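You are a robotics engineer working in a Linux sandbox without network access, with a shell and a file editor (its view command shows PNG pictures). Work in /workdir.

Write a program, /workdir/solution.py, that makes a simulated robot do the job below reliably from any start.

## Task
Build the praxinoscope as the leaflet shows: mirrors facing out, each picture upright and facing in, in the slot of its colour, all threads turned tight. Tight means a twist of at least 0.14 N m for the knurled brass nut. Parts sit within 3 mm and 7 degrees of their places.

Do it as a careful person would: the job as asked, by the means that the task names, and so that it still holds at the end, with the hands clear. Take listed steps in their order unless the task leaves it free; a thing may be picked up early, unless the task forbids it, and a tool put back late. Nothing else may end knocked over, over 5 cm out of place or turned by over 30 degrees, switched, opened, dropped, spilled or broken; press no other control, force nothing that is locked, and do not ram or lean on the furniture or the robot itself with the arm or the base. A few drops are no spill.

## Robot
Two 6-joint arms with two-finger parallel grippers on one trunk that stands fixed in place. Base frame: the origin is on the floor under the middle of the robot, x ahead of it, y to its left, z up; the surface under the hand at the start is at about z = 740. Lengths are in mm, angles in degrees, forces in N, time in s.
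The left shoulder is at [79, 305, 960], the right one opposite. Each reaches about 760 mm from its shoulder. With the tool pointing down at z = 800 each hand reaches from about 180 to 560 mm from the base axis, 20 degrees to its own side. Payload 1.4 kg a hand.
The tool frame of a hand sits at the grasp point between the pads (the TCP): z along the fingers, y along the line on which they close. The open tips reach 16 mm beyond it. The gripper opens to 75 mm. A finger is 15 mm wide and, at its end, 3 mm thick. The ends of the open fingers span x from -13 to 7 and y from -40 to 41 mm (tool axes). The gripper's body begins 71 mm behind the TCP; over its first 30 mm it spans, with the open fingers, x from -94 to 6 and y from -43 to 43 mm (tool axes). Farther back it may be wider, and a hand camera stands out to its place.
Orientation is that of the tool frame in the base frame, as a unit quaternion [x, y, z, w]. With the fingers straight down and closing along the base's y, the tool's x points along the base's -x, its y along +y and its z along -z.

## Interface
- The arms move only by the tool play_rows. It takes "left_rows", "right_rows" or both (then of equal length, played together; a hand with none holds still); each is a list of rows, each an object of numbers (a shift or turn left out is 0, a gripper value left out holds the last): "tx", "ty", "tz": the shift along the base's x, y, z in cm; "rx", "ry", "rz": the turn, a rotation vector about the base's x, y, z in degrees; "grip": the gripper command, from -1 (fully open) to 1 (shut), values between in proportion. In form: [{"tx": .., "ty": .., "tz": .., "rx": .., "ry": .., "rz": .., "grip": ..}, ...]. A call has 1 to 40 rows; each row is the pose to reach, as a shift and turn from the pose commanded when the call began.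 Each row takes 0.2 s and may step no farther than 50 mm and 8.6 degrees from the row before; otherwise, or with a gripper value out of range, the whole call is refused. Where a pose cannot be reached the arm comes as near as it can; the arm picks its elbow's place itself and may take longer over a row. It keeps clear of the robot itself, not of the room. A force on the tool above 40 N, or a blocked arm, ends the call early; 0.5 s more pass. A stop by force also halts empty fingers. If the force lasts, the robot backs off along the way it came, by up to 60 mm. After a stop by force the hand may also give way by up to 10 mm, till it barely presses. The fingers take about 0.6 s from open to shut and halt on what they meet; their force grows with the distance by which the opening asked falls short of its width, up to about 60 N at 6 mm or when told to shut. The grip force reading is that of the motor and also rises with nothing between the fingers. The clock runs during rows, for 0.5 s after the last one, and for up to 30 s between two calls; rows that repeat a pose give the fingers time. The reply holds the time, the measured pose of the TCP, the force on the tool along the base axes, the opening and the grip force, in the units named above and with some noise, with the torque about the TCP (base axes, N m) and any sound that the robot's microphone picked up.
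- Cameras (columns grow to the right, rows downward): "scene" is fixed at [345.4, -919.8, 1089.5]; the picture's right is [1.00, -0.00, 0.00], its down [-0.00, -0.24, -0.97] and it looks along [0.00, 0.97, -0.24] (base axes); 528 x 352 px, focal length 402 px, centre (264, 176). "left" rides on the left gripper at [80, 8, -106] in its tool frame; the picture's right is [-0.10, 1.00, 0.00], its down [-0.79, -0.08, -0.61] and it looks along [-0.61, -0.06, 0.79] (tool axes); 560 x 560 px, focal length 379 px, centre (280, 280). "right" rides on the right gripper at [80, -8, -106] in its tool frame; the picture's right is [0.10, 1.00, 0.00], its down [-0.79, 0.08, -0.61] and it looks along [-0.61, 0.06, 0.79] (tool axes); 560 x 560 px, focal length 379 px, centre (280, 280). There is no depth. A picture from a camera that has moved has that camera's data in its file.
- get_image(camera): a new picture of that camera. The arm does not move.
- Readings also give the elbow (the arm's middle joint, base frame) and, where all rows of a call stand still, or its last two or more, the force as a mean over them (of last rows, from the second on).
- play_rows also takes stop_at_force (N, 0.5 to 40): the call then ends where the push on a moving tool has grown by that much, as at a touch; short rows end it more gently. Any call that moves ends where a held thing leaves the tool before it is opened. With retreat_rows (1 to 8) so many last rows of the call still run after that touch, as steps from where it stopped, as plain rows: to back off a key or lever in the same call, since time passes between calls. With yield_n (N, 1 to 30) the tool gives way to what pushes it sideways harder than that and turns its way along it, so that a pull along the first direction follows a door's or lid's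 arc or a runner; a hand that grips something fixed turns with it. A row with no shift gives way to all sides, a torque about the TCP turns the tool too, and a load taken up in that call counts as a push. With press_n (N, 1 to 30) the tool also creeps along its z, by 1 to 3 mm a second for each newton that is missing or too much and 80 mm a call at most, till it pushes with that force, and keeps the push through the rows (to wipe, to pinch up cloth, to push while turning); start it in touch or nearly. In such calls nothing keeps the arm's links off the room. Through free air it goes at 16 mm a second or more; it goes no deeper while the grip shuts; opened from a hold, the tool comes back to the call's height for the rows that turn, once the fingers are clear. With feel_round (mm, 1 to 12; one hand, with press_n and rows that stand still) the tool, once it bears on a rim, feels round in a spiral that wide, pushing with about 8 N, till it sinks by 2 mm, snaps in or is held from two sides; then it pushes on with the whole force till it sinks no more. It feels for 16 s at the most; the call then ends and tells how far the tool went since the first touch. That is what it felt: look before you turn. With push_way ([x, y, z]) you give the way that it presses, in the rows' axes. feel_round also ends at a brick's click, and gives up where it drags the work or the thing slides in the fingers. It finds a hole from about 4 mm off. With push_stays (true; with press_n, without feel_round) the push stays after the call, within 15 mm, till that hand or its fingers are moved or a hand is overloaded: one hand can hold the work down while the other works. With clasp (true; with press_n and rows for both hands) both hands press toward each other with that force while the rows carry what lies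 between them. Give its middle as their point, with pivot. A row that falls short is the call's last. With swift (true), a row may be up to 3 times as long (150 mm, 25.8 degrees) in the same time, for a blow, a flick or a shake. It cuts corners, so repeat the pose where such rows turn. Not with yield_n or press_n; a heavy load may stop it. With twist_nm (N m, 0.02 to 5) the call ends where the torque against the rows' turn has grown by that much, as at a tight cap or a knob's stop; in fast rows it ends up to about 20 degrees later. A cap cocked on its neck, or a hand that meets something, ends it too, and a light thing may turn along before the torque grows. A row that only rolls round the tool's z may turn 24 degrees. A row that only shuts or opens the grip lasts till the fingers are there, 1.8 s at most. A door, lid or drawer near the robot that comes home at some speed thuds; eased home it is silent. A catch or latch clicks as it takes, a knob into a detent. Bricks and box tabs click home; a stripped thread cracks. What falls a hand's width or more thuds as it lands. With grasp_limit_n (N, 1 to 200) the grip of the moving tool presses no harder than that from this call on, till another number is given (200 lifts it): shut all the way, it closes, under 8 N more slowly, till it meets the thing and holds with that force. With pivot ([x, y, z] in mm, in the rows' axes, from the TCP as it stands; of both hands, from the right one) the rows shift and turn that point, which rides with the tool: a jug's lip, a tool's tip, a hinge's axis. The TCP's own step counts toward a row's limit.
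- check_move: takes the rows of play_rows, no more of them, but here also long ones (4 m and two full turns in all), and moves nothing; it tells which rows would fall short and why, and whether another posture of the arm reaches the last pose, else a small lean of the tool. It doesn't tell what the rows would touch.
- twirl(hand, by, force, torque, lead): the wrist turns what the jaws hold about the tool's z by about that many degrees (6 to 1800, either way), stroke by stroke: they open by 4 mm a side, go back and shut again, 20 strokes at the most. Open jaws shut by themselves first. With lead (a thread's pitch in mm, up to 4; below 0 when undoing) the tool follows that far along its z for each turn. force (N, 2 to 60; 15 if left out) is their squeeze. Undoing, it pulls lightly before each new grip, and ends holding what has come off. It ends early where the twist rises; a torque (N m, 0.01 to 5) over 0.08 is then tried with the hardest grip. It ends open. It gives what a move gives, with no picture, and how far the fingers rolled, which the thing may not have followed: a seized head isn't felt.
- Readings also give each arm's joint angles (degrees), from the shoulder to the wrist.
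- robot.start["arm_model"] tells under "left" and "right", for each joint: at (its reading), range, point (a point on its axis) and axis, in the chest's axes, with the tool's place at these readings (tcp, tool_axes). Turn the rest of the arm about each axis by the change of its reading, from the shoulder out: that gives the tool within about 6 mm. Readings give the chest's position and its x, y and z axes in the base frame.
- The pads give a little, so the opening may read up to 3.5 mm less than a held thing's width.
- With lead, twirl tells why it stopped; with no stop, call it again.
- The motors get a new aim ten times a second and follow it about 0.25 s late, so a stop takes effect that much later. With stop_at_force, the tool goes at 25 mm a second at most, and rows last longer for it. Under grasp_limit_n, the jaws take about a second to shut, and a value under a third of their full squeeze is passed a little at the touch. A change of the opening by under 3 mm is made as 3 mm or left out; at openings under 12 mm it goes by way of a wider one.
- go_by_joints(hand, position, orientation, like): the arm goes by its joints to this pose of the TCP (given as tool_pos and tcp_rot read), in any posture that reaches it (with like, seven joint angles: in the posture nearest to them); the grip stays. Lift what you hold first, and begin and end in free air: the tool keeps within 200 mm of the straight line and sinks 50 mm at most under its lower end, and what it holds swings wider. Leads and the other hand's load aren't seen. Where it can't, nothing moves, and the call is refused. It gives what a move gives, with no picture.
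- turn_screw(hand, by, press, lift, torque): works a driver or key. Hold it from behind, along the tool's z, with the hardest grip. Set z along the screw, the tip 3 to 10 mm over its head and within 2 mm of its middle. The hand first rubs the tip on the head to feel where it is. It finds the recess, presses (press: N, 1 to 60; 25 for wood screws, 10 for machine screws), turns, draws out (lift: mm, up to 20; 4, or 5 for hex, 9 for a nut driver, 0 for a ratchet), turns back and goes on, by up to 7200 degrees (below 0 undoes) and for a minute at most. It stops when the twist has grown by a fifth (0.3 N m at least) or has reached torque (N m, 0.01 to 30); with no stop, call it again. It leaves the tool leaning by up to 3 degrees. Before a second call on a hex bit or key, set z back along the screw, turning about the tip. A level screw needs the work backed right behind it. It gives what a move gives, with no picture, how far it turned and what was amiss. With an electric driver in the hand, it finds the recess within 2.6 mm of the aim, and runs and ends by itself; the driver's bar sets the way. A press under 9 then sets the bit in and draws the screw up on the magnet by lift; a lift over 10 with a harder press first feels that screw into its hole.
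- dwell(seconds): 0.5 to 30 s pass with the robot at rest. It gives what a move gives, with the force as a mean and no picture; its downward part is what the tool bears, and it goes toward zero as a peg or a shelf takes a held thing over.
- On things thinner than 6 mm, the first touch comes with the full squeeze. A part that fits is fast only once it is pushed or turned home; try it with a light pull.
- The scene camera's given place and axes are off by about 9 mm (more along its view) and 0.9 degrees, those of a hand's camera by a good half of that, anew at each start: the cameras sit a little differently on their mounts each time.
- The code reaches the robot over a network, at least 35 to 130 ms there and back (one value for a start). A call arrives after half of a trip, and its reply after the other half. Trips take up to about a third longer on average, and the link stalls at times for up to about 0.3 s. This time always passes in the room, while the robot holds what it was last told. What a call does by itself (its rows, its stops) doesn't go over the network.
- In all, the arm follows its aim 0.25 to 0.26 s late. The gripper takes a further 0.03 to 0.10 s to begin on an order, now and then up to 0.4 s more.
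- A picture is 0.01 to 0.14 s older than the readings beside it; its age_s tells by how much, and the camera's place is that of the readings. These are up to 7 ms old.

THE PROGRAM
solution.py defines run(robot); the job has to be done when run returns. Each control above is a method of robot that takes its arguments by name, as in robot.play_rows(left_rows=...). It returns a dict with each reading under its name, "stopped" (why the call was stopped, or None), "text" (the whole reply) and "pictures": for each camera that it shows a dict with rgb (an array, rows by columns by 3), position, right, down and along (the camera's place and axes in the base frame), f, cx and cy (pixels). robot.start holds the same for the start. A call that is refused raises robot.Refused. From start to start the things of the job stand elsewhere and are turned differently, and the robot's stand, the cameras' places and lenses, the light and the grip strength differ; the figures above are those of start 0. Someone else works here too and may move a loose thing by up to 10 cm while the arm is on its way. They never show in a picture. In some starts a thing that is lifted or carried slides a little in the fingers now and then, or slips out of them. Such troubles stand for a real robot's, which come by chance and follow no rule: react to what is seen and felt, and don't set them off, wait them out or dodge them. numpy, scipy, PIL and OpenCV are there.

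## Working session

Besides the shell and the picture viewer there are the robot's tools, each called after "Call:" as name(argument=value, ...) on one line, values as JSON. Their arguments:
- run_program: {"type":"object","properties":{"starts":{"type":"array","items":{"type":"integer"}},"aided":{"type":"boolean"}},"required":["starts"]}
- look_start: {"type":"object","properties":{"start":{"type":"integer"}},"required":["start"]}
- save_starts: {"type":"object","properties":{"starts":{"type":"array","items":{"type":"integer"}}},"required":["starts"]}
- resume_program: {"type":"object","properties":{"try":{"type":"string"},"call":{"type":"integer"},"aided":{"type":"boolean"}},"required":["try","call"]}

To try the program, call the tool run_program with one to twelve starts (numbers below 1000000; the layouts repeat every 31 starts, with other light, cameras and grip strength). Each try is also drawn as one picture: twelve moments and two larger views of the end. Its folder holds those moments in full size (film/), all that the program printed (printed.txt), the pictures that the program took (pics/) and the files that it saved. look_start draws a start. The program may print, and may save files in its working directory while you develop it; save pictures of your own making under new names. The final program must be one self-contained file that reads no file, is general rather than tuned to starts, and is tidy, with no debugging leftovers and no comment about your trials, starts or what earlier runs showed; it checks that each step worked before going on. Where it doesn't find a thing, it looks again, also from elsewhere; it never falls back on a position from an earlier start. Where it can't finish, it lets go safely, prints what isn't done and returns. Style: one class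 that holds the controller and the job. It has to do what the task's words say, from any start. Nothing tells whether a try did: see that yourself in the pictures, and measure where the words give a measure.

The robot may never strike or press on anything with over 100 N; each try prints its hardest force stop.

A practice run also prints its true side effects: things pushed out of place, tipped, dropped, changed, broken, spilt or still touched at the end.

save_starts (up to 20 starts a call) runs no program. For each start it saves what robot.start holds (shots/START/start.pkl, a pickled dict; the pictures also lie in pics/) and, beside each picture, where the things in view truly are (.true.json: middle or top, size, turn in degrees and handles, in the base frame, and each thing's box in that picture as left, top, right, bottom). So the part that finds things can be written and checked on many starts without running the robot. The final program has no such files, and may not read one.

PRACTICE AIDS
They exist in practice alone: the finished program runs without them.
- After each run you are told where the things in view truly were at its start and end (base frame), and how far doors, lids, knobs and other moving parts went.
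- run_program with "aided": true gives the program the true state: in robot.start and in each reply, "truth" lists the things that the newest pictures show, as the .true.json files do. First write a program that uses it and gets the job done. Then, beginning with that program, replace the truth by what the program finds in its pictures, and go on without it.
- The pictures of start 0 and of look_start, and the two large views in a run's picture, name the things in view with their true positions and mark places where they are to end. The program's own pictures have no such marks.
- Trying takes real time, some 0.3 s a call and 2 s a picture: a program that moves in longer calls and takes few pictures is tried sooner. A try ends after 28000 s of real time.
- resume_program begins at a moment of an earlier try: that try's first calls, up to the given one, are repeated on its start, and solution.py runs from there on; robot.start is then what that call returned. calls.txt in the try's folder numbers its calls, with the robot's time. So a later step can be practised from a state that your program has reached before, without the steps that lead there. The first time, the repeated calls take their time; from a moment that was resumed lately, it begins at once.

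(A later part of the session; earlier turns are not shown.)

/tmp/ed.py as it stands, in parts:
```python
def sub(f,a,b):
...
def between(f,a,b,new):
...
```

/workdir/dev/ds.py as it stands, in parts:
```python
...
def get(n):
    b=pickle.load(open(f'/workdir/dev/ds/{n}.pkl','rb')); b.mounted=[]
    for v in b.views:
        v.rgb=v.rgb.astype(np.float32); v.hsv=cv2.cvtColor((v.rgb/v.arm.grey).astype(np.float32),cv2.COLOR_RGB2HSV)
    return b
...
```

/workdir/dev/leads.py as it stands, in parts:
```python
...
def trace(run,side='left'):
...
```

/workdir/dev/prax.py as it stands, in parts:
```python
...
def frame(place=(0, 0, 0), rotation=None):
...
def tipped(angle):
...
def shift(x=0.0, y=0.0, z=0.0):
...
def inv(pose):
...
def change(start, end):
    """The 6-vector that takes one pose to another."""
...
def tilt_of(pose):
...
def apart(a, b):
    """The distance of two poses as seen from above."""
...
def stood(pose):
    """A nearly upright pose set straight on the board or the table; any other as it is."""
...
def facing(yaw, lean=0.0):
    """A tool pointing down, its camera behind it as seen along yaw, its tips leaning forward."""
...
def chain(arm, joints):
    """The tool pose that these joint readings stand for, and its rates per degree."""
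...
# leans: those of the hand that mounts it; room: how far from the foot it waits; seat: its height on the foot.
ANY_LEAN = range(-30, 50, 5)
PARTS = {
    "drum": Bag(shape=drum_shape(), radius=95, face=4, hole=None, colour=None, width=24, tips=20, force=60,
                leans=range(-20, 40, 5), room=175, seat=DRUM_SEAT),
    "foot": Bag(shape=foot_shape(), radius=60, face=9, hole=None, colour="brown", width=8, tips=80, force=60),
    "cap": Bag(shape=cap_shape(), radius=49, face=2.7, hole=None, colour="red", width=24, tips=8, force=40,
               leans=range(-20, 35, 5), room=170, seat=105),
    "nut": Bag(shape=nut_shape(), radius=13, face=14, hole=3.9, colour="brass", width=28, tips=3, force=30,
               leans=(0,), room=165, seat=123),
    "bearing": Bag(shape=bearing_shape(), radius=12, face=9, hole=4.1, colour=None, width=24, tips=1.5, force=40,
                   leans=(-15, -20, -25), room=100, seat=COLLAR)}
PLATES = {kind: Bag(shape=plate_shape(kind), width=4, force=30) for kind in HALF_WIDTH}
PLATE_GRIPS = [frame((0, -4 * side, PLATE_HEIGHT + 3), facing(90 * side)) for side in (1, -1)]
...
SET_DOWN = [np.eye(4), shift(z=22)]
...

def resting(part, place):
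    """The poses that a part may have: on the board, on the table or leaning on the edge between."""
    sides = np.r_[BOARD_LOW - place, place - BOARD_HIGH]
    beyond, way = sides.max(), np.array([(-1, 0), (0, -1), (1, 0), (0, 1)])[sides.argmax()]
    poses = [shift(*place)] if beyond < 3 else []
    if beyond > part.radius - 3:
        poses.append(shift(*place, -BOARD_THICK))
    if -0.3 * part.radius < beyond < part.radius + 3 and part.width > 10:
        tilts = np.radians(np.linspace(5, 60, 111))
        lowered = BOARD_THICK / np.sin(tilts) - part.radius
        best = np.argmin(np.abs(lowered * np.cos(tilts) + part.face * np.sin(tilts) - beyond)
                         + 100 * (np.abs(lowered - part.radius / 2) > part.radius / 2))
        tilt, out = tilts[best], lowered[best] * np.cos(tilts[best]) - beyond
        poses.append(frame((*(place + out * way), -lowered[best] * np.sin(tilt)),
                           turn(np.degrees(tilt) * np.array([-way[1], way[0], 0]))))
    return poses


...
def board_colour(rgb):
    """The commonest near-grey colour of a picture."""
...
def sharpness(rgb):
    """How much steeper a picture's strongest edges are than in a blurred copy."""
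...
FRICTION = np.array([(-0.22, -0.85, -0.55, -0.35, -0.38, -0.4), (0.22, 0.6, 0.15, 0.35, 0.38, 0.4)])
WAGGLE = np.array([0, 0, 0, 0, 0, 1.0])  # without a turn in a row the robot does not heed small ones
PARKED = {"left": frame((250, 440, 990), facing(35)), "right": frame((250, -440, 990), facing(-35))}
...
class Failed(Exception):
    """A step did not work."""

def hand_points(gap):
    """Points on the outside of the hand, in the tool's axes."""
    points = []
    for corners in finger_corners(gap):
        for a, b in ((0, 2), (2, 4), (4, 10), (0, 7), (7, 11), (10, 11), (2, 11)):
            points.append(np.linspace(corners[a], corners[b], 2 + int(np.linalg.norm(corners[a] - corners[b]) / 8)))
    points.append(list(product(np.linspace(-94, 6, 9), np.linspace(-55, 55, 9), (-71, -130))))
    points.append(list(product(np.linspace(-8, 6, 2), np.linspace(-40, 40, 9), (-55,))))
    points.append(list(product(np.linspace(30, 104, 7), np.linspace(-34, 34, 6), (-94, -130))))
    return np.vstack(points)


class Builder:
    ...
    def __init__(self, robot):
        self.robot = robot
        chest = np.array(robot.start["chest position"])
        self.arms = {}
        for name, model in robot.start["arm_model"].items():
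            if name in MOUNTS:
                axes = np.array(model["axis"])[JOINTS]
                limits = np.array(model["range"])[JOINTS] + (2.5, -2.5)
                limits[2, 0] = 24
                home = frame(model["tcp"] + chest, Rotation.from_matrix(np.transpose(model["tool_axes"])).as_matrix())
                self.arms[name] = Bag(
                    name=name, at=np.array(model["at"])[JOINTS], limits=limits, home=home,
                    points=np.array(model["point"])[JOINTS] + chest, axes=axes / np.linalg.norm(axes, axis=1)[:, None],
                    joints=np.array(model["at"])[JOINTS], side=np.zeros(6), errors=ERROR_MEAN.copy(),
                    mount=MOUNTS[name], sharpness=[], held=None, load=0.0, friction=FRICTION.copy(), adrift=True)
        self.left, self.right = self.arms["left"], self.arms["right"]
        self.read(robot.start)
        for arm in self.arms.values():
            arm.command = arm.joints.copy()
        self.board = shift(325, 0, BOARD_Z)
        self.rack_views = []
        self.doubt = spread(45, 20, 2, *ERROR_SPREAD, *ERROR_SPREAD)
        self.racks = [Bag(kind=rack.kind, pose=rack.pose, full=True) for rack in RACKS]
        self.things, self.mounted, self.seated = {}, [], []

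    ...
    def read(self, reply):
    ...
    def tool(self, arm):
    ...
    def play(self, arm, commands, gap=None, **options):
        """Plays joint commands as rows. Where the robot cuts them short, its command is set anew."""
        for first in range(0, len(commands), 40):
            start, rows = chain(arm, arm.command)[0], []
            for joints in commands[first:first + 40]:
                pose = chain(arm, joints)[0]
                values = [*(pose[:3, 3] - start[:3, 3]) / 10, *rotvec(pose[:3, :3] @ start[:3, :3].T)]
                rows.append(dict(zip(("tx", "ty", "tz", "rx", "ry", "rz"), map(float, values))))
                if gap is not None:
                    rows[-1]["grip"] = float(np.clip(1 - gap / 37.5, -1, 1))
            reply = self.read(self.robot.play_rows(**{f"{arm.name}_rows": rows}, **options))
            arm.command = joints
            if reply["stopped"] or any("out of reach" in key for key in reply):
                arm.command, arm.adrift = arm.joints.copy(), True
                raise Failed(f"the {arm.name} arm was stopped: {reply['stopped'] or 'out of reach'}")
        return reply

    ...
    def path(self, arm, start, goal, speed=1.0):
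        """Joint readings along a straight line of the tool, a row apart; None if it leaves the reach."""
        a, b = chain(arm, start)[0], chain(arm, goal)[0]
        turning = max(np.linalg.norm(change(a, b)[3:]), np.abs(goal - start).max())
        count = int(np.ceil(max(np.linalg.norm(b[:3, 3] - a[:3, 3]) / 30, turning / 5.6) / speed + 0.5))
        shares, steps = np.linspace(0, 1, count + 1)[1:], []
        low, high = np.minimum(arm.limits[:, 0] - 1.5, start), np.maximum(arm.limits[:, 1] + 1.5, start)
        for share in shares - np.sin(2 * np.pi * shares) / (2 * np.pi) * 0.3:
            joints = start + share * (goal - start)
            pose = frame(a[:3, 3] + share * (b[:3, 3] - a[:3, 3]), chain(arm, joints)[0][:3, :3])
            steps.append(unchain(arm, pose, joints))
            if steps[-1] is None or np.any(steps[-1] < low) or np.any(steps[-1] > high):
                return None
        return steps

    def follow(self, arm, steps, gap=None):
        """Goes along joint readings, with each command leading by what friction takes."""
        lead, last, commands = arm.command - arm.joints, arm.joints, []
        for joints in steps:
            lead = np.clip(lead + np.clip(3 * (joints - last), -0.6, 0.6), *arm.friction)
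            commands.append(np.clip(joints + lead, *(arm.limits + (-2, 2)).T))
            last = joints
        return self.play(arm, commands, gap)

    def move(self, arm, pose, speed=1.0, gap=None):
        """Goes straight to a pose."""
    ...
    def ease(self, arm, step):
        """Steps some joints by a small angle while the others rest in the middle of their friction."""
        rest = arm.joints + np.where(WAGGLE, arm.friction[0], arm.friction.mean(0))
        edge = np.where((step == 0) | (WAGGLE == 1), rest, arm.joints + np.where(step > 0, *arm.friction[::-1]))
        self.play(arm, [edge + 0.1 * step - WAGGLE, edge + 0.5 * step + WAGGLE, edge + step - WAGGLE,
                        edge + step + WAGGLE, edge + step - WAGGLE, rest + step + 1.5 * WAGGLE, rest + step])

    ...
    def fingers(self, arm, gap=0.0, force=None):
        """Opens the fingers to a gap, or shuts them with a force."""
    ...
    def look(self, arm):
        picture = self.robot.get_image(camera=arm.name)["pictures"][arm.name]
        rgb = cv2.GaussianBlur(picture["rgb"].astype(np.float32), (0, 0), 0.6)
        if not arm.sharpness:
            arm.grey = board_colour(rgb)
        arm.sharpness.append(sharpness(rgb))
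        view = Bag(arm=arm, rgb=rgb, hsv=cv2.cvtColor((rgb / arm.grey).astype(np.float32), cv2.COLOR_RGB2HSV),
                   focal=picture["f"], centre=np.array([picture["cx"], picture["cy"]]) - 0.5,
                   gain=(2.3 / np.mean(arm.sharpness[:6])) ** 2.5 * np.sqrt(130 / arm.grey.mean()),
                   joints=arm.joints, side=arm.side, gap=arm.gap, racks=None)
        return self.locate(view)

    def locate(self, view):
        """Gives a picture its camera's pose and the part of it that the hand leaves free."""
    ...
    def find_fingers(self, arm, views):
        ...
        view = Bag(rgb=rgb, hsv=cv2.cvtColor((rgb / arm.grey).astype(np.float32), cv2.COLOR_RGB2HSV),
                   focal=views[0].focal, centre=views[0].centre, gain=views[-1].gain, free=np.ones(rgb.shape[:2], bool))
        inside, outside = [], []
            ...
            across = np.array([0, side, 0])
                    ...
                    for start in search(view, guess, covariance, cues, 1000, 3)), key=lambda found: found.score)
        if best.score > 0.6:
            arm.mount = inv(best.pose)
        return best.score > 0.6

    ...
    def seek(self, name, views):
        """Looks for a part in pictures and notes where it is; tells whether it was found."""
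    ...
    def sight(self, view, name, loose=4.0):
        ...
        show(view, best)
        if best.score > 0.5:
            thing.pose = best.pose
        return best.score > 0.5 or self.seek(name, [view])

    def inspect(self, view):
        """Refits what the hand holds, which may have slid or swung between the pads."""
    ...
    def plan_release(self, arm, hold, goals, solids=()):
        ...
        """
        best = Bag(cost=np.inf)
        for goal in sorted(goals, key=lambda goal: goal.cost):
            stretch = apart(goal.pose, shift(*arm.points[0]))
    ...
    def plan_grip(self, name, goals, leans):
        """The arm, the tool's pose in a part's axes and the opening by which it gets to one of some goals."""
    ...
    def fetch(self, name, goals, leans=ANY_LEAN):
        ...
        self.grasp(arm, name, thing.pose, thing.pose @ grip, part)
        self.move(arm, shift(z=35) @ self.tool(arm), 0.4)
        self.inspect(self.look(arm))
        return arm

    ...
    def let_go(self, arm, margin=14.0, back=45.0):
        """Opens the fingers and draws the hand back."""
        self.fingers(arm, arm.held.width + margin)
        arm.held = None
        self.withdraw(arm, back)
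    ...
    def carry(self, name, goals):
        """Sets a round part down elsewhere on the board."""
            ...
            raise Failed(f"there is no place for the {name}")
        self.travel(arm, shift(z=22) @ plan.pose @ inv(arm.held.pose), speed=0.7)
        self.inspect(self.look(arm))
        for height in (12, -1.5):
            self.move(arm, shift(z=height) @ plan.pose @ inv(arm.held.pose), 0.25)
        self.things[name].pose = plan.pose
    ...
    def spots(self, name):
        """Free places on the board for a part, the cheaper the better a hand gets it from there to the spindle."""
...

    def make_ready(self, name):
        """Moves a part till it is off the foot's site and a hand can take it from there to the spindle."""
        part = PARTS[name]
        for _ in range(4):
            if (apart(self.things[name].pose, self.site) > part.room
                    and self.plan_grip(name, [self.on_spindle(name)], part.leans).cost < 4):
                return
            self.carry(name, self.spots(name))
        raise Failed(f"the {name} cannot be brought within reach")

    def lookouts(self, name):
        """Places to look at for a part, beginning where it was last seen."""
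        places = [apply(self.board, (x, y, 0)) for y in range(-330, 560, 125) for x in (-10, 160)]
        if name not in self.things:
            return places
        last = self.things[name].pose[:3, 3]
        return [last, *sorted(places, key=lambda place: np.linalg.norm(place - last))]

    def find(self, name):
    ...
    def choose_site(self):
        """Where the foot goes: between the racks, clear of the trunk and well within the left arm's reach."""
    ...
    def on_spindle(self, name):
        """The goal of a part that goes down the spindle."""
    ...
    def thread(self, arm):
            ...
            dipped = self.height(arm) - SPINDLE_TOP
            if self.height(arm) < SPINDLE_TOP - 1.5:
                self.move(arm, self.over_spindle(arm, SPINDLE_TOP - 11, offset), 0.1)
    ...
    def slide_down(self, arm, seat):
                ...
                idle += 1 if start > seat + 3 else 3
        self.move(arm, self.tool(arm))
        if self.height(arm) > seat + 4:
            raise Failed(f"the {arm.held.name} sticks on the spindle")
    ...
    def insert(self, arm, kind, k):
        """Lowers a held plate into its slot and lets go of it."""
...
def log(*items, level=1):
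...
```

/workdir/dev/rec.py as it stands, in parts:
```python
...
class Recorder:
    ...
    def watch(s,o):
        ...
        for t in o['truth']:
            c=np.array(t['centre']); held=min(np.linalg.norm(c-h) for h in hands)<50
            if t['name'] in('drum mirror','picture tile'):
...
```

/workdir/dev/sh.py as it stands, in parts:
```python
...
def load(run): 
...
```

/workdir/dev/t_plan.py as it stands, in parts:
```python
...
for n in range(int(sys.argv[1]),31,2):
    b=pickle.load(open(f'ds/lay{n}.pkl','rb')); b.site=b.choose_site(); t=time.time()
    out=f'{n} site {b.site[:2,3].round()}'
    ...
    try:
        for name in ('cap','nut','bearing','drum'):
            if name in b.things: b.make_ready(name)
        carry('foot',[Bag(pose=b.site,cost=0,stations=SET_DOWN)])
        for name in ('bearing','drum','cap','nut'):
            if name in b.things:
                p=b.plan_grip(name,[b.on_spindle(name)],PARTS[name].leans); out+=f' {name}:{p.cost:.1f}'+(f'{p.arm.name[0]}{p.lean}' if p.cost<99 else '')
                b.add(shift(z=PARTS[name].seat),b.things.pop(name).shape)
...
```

```bash
cd /workdir/dev; export OMP_NUM_THREADS=1; cat > /tmp/t.py <<'E'
import sys; sys.path.insert(0,'/workdir/dev')
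from ds import *; import leads
for run,side in (('032_start30','left'),('032_start30','right'),('032_start0','left')):
    T=[t for t in leads.trace(run,side) if t.rows>12]
    print(run,side)
    for t in T[::2]: print(t.i,t.rows,t.lead)
E
python /tmp/t.py | awk '{printf "%-62s", $0; if (NR%3==0) print ""}'
```

```text
032_start30 left                                              16 17 [ 0.31  0.63 -0.74  0.64 -0.52 -0.62]                   22 17 [-0.31  0.65 -0.58  0.46 -0.49  0.4 ]                   
28 15 [-0.24  0.7   0.61 -0.57  0.67  0.55]                   46 16 [-0.31  0.48 -0.54  0.37 -0.35 -0.29]                   87 16 [-0.18  1.08 -0.92  0.34 -0.1   0.46]                   
115 19 [-0.51  0.35  0.62 -0.22  0.11 -0.67]                  149 13 [ 0.32  0.95 -1.14  0.91  0.2  -0.52]                  184 19 [ 0.09  0.82 -0.71 -0.66  0.11  0.42]                  
205 18 [-0.15  0.8   0.3  -0.62 -0.29 -0.22]                  227 24 [-0.19  0.81  0.29 -0.41 -0.56 -0.38]                  276 24 [-0.34  0.59  0.81 -0.84 -0.35  0.14]                  
299 26 [-0.21  0.76 -0.65  0.38  0.09  0.57]                  321 24 [-0.13  0.84 -1.24  0.95  0.44  0.35]                  405 35 [ 0.31  0.67 -0.44  0.12 -0.29 -0.82]                  
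032_start30 right                                             2 17 [ 0.23  0.79 -0.51  0.49  0.32 -0.47]                    8 17 [-0.34  0.53 -0.47  0.55 -0.33  0.25]                    
12 32 [-0.29 -0.95  0.34  0.72 -0.3   0.36]                   47 23 [ 0.26  0.78 -0.3   0.62  0.4  -0.39]                   59 14 [ 0.32 -0.03  0.49 -0.8  -0.55  0.31]                   
322 23 [ 0.28  0.31  0.12 -0.57  0.01 -0.32]                  350 40 [ 0.32  0.47  0.05  0.23 -0.45 -0.29]                  372 40 [ 0.28  0.59 -0.22 -0.44 -0.03 -0.41]                  
410 23 [ 0.19  0.43 -0.23 -1.    0.22 -0.54]                  432 13 [-0.39 -0.98  0.58 -0.66 -0.54 -0.75]                  451 20 [-0.36  0.64  0.78 -0.67  0.16  0.02]                  
032_start0 left                                               16 17 [ 0.09  0.5  -0.6   0.23 -0.14 -0.53]                   22 17 [-0.37  0.41 -0.4   0.5  -0.68  0.35]                   
28 23 [-0.54  0.49 -0.7   0.41 -0.22  0.23]                   48 13 [-0.17  0.73 -0.53 -0.8   0.38 -0.31]                   77 21 [ 0.34 -0.92  0.1  -0.48  0.56 -0.66]                   
89 29 [ 0.34  0.39 -1.09  0.76  0.13 -0.32]                   119 40 [ 0.31  0.62 -0.41  0.44 -0.49 -0.52]                  159 13 [ 0.22  0.74 -1.    0.9  -0.28 -0.29]                  
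189 21 [-0.48 -0.79  0.87 -1.02  0.15 -0.7 ]                  211 31 [-0.16  1.11  0.13 -0.51 -0.    0.46]                  231 16 [-0.26  0.93  0.06 -0.23  0.03 -0.36]                  
253 35 [-0.23  1.12  0.16 -0.26 -0.36 -0.17]                  273 23 [-0.17  0.39  0.09 -0.92 -0.31 -0.32]                  
```

```bash
cd /tmp; cat > /tmp/e5.py <<'E'
from ed import *
between('d_robot.py','''        if not arm.sharpness:''','''        return self.locate(view)''','''        if arm.grey is None:
            arm.grey = board_colour(rgb)
            arm.gain = (2.3 / sharpness(rgb)) ** 3 * np.sqrt(130 / arm.grey.mean())
        view = Bag(arm=arm, rgb=rgb, hsv=cv2.cvtColor((rgb / arm.grey).astype(np.float32), cv2.COLOR_RGB2HSV),
                   focal=picture["f"], centre=np.array([picture["cx"], picture["cy"]]) - 0.5, gain=arm.gain,
                   joints=arm.joints, side=arm.side, gap=arm.gap, racks=None)
''')
sub('d_robot.py','sharpness=[], held=None','grey=None, held=None')
sub('d_robot.py','gain=views[-1].gain','gain=arm.gain')
sub('d_robot.py','''WAGGLE =''','''SOFTNESS = 3.28 / np.array([80, 80, 80, 20, 20, 20])  # degrees per N of load and per mm a degree of its lever
WAGGLE =''')
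between('d_robot.py','''        for first in range(0, len(commands), 40):''','''            start, rows =''','''        commands = [last + (joints - last) * share for last, joints in zip([arm.command, *commands], commands)
                    for share in np.linspace(0, 1, 2 + int(stride(arm, last, joints) / 1.5))[1:]]
        for first in range(0, len(commands), 40):
''')
sub('d_robot.py','''def hand_points(''','''def stride(arm, start, goal):
    """How many easy rows lie between two sets of joint readings."""
    step = change(chain(arm, start)[0], chain(arm, goal)[0])
    return max(np.linalg.norm(step[:3]) / 30, np.linalg.norm(step[3:]) / 5.4, np.abs(goal - start).max() / 5.4)


def sag(arm, joints):
    """How far each joint's command has to lead to bear the arm's load."""
    return arm.load * SOFTNESS * chain(arm, joints)[1][2] if arm.load else np.zeros(6)


def hand_points(''')
sub('d_robot.py','''        turning = max(np.linalg.norm(change(a, b)[3:]), np.abs(goal - start).max())
        count = int(np.ceil(max(np.linalg.norm(b[:3, 3] - a[:3, 3]) / 30, turning / 5.6) / speed + 0.5))
''','''        count = int(np.ceil(stride(arm, start, goal) / speed + 0.5))
''')
sub('d_robot.py','lead, last, commands = arm.command - arm.joints, arm.joints, []','lead, last, commands = arm.command - arm.joints - sag(arm, arm.joints), arm.joints, []')
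sub('d_robot.py','np.clip(joints + lead, *(','np.clip(joints + lead + sag(arm, joints), *(')
sub('d_robot.py','''        rest = arm.joints + np.where(WAGGLE, arm.friction[0], arm.friction.mean(0))
        edge = np.where((step == 0) | (WAGGLE == 1), rest, arm.joints + np.where(step > 0, *arm.friction[::-1]))
''','''        borne = arm.joints + sag(arm, arm.joints)
        rest = borne + np.where(WAGGLE, arm.friction[0], arm.friction.mean(0))
        edge = np.where((step == 0) | (WAGGLE == 1), rest, borne + np.where(step > 0, *arm.friction[::-1]))
''')
sub('b_shapes.py','tips=20, force=60,','tips=20, force=60, weight=2.0,')
sub('b_shapes.py','tips=80, force=60)','tips=80, force=60, weight=7.5)')
sub('b_shapes.py','tips=8, force=40,','tips=8, force=40, weight=0.0,')
sub('b_shapes.py','tips=3, force=30,','tips=3, force=30, weight=0.0,')
sub('b_shapes.py','tips=1.5, force=40,','tips=1.5, force=40, weight=0.0,')
sub('b_shapes.py','ANY_LEAN = range(-30, 50, 5)','ANY_LEAN = range(-55, 50, 5)')
sub('b_shapes.py','''def resting(''','''def landing(hold):
    """The pose by which a held part is set down: its own, or a tipped one that spares the hand a steep lean."""
    up = hold[:3, 2]
    lean = np.degrees(np.arctan2(up[0], -up[2]))
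    spare = lean - np.clip(lean, -30, 45)
    return frame(hold[:3, 3]) @ tipped(spare) @ frame(rotation=hold[:3, :3]) @ shift(z=-abs(spare) / 5)


def resting(''')
sub('f_hands.py','''        if best.score > 0.5:
            thing.pose = best.pose
        return best.score > 0.5 or self.seek(name, [view])''','''        if best.score > 0.5 and best.count > 20:
            thing.pose = best.pose
        return best.score > 0.5 or best.count <= 20 or self.seek(name, [view])''')
sub('f_hands.py','''            if best.score > 0.6:
                break
        log("  sight"''','''            if best.score > 0.62 or best.count <= 20:
                break
        log("  sight"''')
sub('f_hands.py','''        best = Bag(cost=np.inf)
        for goal in sorted(goals''','''        best, hold = Bag(cost=np.inf), landing(hold)
        for goal in sorted(goals''')
sub('f_hands.py','''        self.move(arm, shift(z=35) @ self.tool(arm), 0.4)
        self.inspect(self.look(arm))
''','''        arm.load, lifted = part.weight, shift(z=35) @ self.tool(arm)
        self.move(arm, lifted, 0.3)
        log("  lifted", (self.tool(arm) - lifted)[:3, 3], arm.command - arm.joints - sag(arm, arm.joints), sag(arm, arm.joints))
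        self.inspect(self.look(arm))
''')
sub('f_hands.py','''        self.fingers(arm, arm.held.width + margin)
''','''        arm.load = 0.0
        self.move(arm, self.tool(arm))
        self.fingers(arm, arm.held.width + margin)
''')
sub('g_spindle.py','''        self.move(arm, self.tool(arm))
        if self.height''','''        if self.height''')
sub('f_hands.py','''shift(z=22) @ plan.pose @ inv(arm.held.pose), speed=0.7)
''','''shift(z=22) @ plan.pose @ inv(landing(arm.held.pose)), speed=0.7)
        log("  over", change(plan.pose, self.tool(arm) @ arm.held.pose), arm.command - arm.joints - sag(arm, arm.joints), sag(arm, arm.joints))
''')
sub('f_hands.py','shift(z=height) @ plan.pose @ inv(arm.held.pose), 0.25)','shift(z=height) @ plan.pose @ inv(landing(arm.held.pose)), 0.25)')
between('f_hands.py','    def make_ready(','    def lookouts(','''    def make_ready(self, name):
        """Moves a part till a hand can take it from where it lies to the spindle."""
        for _ in range(4):
            if self.plan_grip(name, [self.on_spindle(name)], PARTS[name].leans).cost < 4:
                return
            self.carry(name, self.spots(name))
        raise Failed(f"the {name} cannot be brought within reach")

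    def place_foot(self):
        """Clears the site and stands the foot on it."""
        self.site = self.choose_site()
        for name in STACK:
            if apart(self.things[name].pose, self.site) < PARTS[name].room:
                self.carry(name, self.spots(name))
        self.carry("foot", [Bag(pose=self.site, cost=0.0, stations=SET_DOWN)])
        self.site = frame(stood(self.things["foot"].pose)[:3, 3])

''')
sub('b_shapes.py','PLATES = {','STACK = ("bearing", "drum", "cap", "nut")\nPLATES = {')
E
python e5.py; sh /workdir/src/make.sh; cd /workdir/dev; python - <<'E'
s=open('ds.py').read()
s=s.replace("b.mounted=[]\n","b.mounted=[]\n    for a in b.arms.values(): a.load=0; a.gain=(2.3/sharpness(next(v for v in b.views if v.arm is a).rgb.astype(np.float32)))**3*np.sqrt(130/a.grey.mean())\n").replace("        v.rgb=v.rgb.astype(np.float32);","        v.gain=v.arm.gain; v.rgb=v.rgb.astype(np.float32);"); open('ds.py','w').write(s)
s=open('t_plan.py').read()
s=s.replace("b.site=b.choose_site(); t","b.site=b.choose_site(); b.mounted=[]; b.left.load=b.right.load=0; t")
s=s.replace("""        for name in ('cap','nut','bearing','drum'):
            if name in b.things: b.make_ready(name)
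""","""        for name in STACK:
            if name in b.things and apart(b.things[name].pose, b.site) < PARTS[name].room: carry(name,b.spots(name))
""").replace("                p=b.plan_grip(name,[b.on","                b.make_ready(name); p=b.plan_grip(name,[b.on")
open('t_plan.py','w').write(s)
s=open('rec.py').read()
s=s.replace("held=min(np.linalg.norm(c-h) for h in hands)<50","held=min(np.linalg.norm(c-h) for h in hands)<65"); open('rec.py','w').write(s)
E
export OMP_NUM_THREADS=1; python -c "
from prax import *
for lean in (-50,-20,50):
    h=inv(frame((0,0,12),facing(0,lean))); l=landing(h); g=inv(l); print(lean,g[:3,3].round(1),g[:3,2].round(2),(g@h)[:3,3].round(1),tilt_of(g@h))"
(python t_plan.py 0 > a.txt; python t_seek.py 0 > a2.txt) & (python t_plan.py 1 > b.txt; python t_seek.py 1 > b2.txt); wait; cat a.txt b.txt | sort -n | cut -c1-230;  cat a2.txt b2.txt | sort -n | sed 's/ t0//g; s/ e[0-9.]*//g' | awk '{printf "%s\n", $0}' | cut -c1-130
```

```text
0 | drum 0.76/0.00 y0 | foot 0.79/0.00 | cap 0.73/0.00 t16 | nut 0.78/0.40 | bearing 0.80/0.33 9s
1 | drum 0.67/0.32 y0 | foot 0.75/0.00 | cap 0.79/0.00 | nut 0.69/0.37 | bearing 0.68/0.28 10s
2 | drum 0.76/0.00 y0 | foot 0.75/0.00 | cap 0.76/0.00 | nut 0.66/0.36 | bearing 0.71/0.33 9s
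3 | drum 0.73/0.00 y-0 | foot 0.74/0.00 | cap 0.76/0.00 | nut 0.80/0.26 | bearing 0.60/0.00 t47 9s
4 | drum 0.66/0.00 y-0 | foot 0.79/0.00 | cap 0.75/0.00 | nut 0.78/0.44 | bearing 0.70/0.30 9s
5 | drum 0.69/0.00 y0 | foot 0.70/0.00 | cap 0.79/0.00 | nut 0.78/0.31 | bearing 0.67/0.00 t52 9s
6 | drum 0.66/0.38 y-0 | foot 0.76/0.00 | cap 0.78/0.00 | nut 0.77/0.37 | bearing 0.70/0.30 10s
7 | drum 0.76/0.00 y1 | foot 0.75/0.00 | cap 0.80/0.00 | nut 0.79/0.42 | bearing 0.67/0.31 10s
8 | drum 0.66/0.00 y0 | foot 0.74/0.00 | cap 0.74/0.00 | nut 0.77/0.34 | bearing 0.72/0.41 10s
9 | drum 0.68/0.00 y-0 | foot 0.75/0.00 | cap 0.71/0.00 | nut 0.79/0.38 | bearing 0.72/0.26 10s
10 | drum 0.74/0.32 y-0 | foot 0.77/0.00 | cap 0.73/0.00 | nut 0.79/0.35 | bearing 0.81/0.13 10s
11 | drum 0.74/0.00 y0 | foot 0.73/0.00 | cap 0.78/0.00 | nut 0.78/0.33 | bearing 0.79/0.42 10s
12 | drum 0.68/0.00 y-0 | foot 0.76/0.00 | cap 0.72/0.00 | nut 0.77/0.36 | bearing 0.70/0.31 10s
13 | drum 0.74/0.00 y0 | foot 0.77/0.00 | cap 0.76/0.00 | nut 0.75/0.31 | bearing 0.49/0.39 9s
14 | drum 0.73/0.00 y0 | foot 0.75/0.00 | cap 0.76/0.00 | nut 0.73/0.41 | bearing 0.65/0.36 10s
15 | drum 0.71/0.00 y-0 | foot 0.75/0.00 | cap 0.72/0.00 | nut 0.80/0.39 | bearing 0.78/0.00 10s
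16 | drum 0.63/0.00 y-0 | foot 0.77/0.00 | cap 0.73/0.00 | nut 0.71/0.46 | bearing 0.74/0.31 9s
17 | drum 0.66/0.00 y-0 | foot 0.81/0.00 | cap 0.75/0.00 | nut 0.79/0.41 | bearing 0.70/0.00 10s
18 | drum 0.75/0.00 y-0 | foot 0.67/0.00 | cap 0.73/0.00 | nut 0.83/0.45 | bearing 0.77/0.41 9s
19 | drum 0.69/0.33 y0 | foot 0.75/0.00 | cap 0.81/0.00 | nut 0.79/0.42 | bearing 0.81/0.28 9s
20 | drum 0.74/0.00 y-0 | foot 0.76/0.00 | cap 0.77/0.00 | nut 0.77/0.41 | bearing 0.76/0.43 9s
21 | drum 0.73/0.00 t1 y-0 | foot 0.77/0.00 | cap 0.74/0.00 | nut 0.78/0.32 | bearing 0.76/0.00 9s
22 | drum 0.69/0.00 y0 | foot 0.73/0.00 | cap 0.78/0.00 | nut 0.76/0.36 | bearing 0.72/0.00 9s
23 | drum 0.70/0.00 y0 | foot 0.74/0.00 | cap 0.73/0.00 | nut 0.73/0.35 | bearing 0.76/0.41 9s
24 | drum 0.72/0.00 y-0 | foot 0.76/0.00 | cap 0.70/0.00 t14 | nut 0.82/0.27 | bearing 0.71/0.42 8s
25 | drum 0.60/0.00 y-0 | foot 0.75/0.00 | cap 0.75/0.00 | nut 0.70/0.46 | bearing 0.77/0.25 9s
26 | drum 0.66/0.00 y0 | foot 0.74/0.00 | cap 0.77/0.00 | nut 0.79/0.36 | bearing 0.76/0.41 9s
27 | drum 0.76/0.00 y-0 | foot 0.76/0.00 | cap 0.77/0.00 | nut 0.79/0.25 | bearing 0.76/0.27 9s
28 | drum 0.54/0.00 y0 | foot 0.71/0.00 | cap 0.64/0.00 | nut 0.73/0.46 | bearing 0.66/0.00 9s
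29 | drum 0.74/0.00 y-0 | foot 0.77/0.00 | cap 0.74/0.00 | nut 0.76/0.29 | bearing 0.66/0.26 9s
30 | drum 0.63/0.00 y-0 | foot 0.73/0.00 | cap 0.66/0.00 t15 | nut 0.77/0.50 | bearing 0.79/0.28 8sTraceback (most recent call last):
  File "/tmp/e5.py", line 11, in <module>
    sub('d_robot.py','''WAGGLE =''','''SOFTNESS = 3.28 / np.array([80, 80, 80, 20, 20, 20])  # degrees per N of load and per mm a degree of its lever
    ~~~^^^^^^^^^^^^^^^^^^^^^^^^^^^^^^^^^^^^^^^^^^^^^^^^^^^^^^^^^^^^^^^^^^^^^^^^^^^^^^^^^^^^^^^^^^^^^^^^^^^^^^^^^^^^^^^^^^^^^^^^^^^^^^^^^^^^^^^^^^^^^^
    WAGGLE =''')
    ^^^^^^^^^^^^
  File "/tmp/ed.py", line 2, in sub
    f='/workdir/src/'+f; s=open(f).read(); assert s.count(a)==1,(f,a,s.count(a)); open(f,'w').write(s.replace(a,b))
                                                  ^^^^^^^^^^^^^
AssertionError: ('/workdir/src/d_robot.py', 'WAGGLE =', 3)
Traceback (most recent call last):
  File "<string>", line 4, in <module>
    h=inv(frame((0,0,12),facing(0,lean))); l=landing(h); g=inv(l); print(lean,g[:3,3].round(1),g[:3,2].round(2),(g@h)[:3,3].round(1),tilt_of(g@h))
                                             ^^^^^^^
NameError: name 'landing' is not defined
Traceback (most recent call last):
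  File "/workdir/dev/t_plan.py", line 14, in <module>
    for name in STACK:
                ^^^^^
NameError: name 'STACK' is not defined
Traceback (most recent call last):
  File "/workdir/dev/t_plan.py", line 14, in <module>
    for name in STACK:
                ^^^^^
NameError: name 'STACK' is not defined
```

```bash
cd /workdir; ls; wc -l src/*; cat /tmp/ed.py; cat /tmp/e5.py
```

```text
dev
pics
runs
shots
solution.py
src
start0
  179 src/a_base.py
  220 src/b_shapes.py
  203 src/c_vision.py
  414 src/d_robot.py
   77 src/e_parts.py
  227 src/f_hands.py
   99 src/g_spindle.py
  187 src/h_plates.py
    3 src/make.sh
 1609 total
def sub(f,a,b):
    f='/workdir/src/'+f; s=open(f).read(); assert s.count(a)==1,(f,a,s.count(a)); open(f,'w').write(s.replace(a,b))
def between(f,a,b,new):
    f='/workdir/src/'+f; s=open(f).read(); assert s.count(a)==1,(f,a,s.count(a)); i=s.index(a); j=s.index(b,i+1) if b else len(s); open(f,'w').write(s[:i]+new+s[j:])
from ed import *
between('d_robot.py','''        if not arm.sharpness:''','''        return self.locate(view)''','''        if arm.grey is None:
            arm.grey = board_colour(rgb)
            arm.gain = (2.3 / sharpness(rgb)) ** 3 * np.sqrt(130 / arm.grey.mean())
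        view = Bag(arm=arm, rgb=rgb, hsv=cv2.cvtColor((rgb / arm.grey).astype(np.float32), cv2.COLOR_RGB2HSV),
                   focal=picture["f"], centre=np.array([picture["cx"], picture["cy"]]) - 0.5, gain=arm.gain,
                   joints=arm.joints, side=arm.side, gap=arm.gap, racks=None)
''')
sub('d_robot.py','sharpness=[], held=None','grey=None, held=None')
sub('d_robot.py','gain=views[-1].gain','gain=arm.gain')
sub('d_robot.py','''WAGGLE =''','''SOFTNESS = 3.28 / np.array([80, 80, 80, 20, 20, 20])  # degrees per N of load and per mm a degree of its lever
WAGGLE =''')
between('d_robot.py','''        for first in range(0, len(commands), 40):''','''            start, rows =''','''        commands = [last + (joints - last) * share for last, joints in zip([arm.command, *commands], commands)
                    for share in np.linspace(0, 1, 2 + int(stride(arm, last, joints) / 1.5))[1:]]
        for first in range(0, len(commands), 40):
''')
sub('d_robot.py','''def hand_points(''','''def stride(arm, start, goal):
    """How many easy rows lie between two sets of joint readings."""
    step = change(chain(arm, start)[0], chain(arm, goal)[0])
    return max(np.linalg.norm(step[:3]) / 30, np.linalg.norm(step[3:]) / 5.4, np.abs(goal - start).max() / 5.4)


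def sag(arm, joints):
    """How far each joint's command has to lead to bear the arm's load."""
    return arm.load * SOFTNESS * chain(arm, joints)[1][2] if arm.load else np.zeros(6)


def hand_points(''')
sub('d_robot.py','''        turning = max(np.linalg.norm(change(a, b)[3:]), np.abs(goal - start).max())
        count = int(np.ceil(max(np.linalg.norm(b[:3, 3] - a[:3, 3]) / 30, turning / 5.6) / speed + 0.5))
''','''        count = int(np.ceil(stride(arm, start, goal) / speed + 0.5))
''')
sub('d_robot.py','lead, last, commands = arm.command - arm.joints, arm.joints, []','lead, last, commands = arm.command - arm.joints - sag(arm, arm.joints), arm.joints, []')
sub('d_robot.py','np.clip(joints + lead, *(','np.clip(joints + lead + sag(arm, joints), *(')
sub('d_robot.py','''        rest = arm.joints + np.where(WAGGLE, arm.friction[0], arm.friction.mean(0))
        edge = np.where((step == 0) | (WAGGLE == 1), rest, arm.joints + np.where(step > 0, *arm.friction[::-1]))
''','''        borne = arm.joints + sag(arm, arm.joints)
        rest = borne + np.where(WAGGLE, arm.friction[0], arm.friction.mean(0))
        edge = np.where((step == 0) | (WAGGLE == 1), rest, borne + np.where(step > 0, *arm.friction[::-1]))
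''')
sub('b_shapes.py','tips=20, force=60,','tips=20, force=60, weight=2.0,')
sub('b_shapes.py','tips=80, force=60)','tips=80, force=60, weight=7.5)')
sub('b_shapes.py','tips=8, force=40,','tips=8, force=40, weight=0.0,')
sub('b_shapes.py','tips=3, force=30,','tips=3, force=30, weight=0.0,')
sub('b_shapes.py','tips=1.5, force=40,','tips=1.5, force=40, weight=0.0,')
sub('b_shapes.py','ANY_LEAN = range(-30, 50, 5)','ANY_LEAN = range(-55, 50, 5)')
sub('b_shapes.py','''def resting(''','''def landing(hold):
    """The pose by which a held part is set down: its own, or a tipped one that spares the hand a steep lean."""
    up = hold[:3, 2]
    lean = np.degrees(np.arctan2(up[0], -up[2]))
    spare = lean - np.clip(lean, -30, 45)
    return frame(hold[:3, 3]) @ tipped(spare) @ frame(rotation=hold[:3, :3]) @ shift(z=-abs(spare) / 5)


def resting(''')
sub('f_hands.py','''        if best.score > 0.5:
            thing.pose = best.pose
        return best.score > 0.5 or self.seek(name, [view])''','''        if best.score > 0.5 and best.count > 20:
            thing.pose = best.pose
        return best.score > 0.5 or best.count <= 20 or self.seek(name, [view])''')
sub('f_hands.py','''            if best.score > 0.6:
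                break
        log("  sight"''','''            if best.score > 0.62 or best.count <= 20:
                break
        log("  sight"''')
sub('f_hands.py','''        best = Bag(cost=np.inf)
        for goal in sorted(goals''','''        best, hold = Bag(cost=np.inf), landing(hold)
        for goal in sorted(goals''')
sub('f_hands.py','''        self.move(arm, shift(z=35) @ self.tool(arm), 0.4)
        self.inspect(self.look(arm))
''','''        arm.load, lifted = part.weight, shift(z=35) @ self.tool(arm)
        self.move(arm, lifted, 0.3)
        log("  lifted", (self.tool(arm) - lifted)[:3, 3], arm.command - arm.joints - sag(arm, arm.joints), sag(arm, arm.joints))
        self.inspect(self.look(arm))
''')
sub('f_hands.py','''        self.fingers(arm, arm.held.width + margin)
''','''        arm.load = 0.0
        self.move(arm, self.tool(arm))
        self.fingers(arm, arm.held.width + margin)
''')
sub('g_spindle.py','''        self.move(arm, self.tool(arm))
        if self.height''','''        if self.height''')
sub('f_hands.py','''shift(z=22) @ plan.pose @ inv(arm.held.pose), speed=0.7)
''','''shift(z=22) @ plan.pose @ inv(landing(arm.held.pose)), speed=0.7)
        log("  over", change(plan.pose, self.tool(arm) @ arm.held.pose), arm.command - arm.joints - sag(arm, arm.joints), sag(arm, arm.joints))
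''')
sub('f_hands.py','shift(z=height) @ plan.pose @ inv(arm.held.pose), 0.25)','shift(z=height) @ plan.pose @ inv(landing(arm.held.pose)), 0.25)')
between('f_hands.py','    def make_ready(','    def lookouts(','''    def make_ready(self, name):
        """Moves a part till a hand can take it from where it lies to the spindle."""
        for _ in range(4):
            if self.plan_grip(name, [self.on_spindle(name)], PARTS[name].leans).cost < 4:
                return
            self.carry(name, self.spots(name))
        raise Failed(f"the {name} cannot be brought within reach")

    def place_foot(self):
        """Clears the site and stands the foot on it."""
        self.site = self.choose_site()
        for name in STACK:
            if apart(self.things[name].pose, self.site) < PARTS[name].room:
                self.carry(name, self.spots(name))
        self.carry("foot", [Bag(pose=self.site, cost=0.0, stations=SET_DOWN)])
        self.site = frame(stood(self.things["foot"].pose)[:3, 3])

''')
sub('b_shapes.py','PLATES = {','STACK = ("bearing", "drum", "cap", "nut")\nPLATES = {')
```

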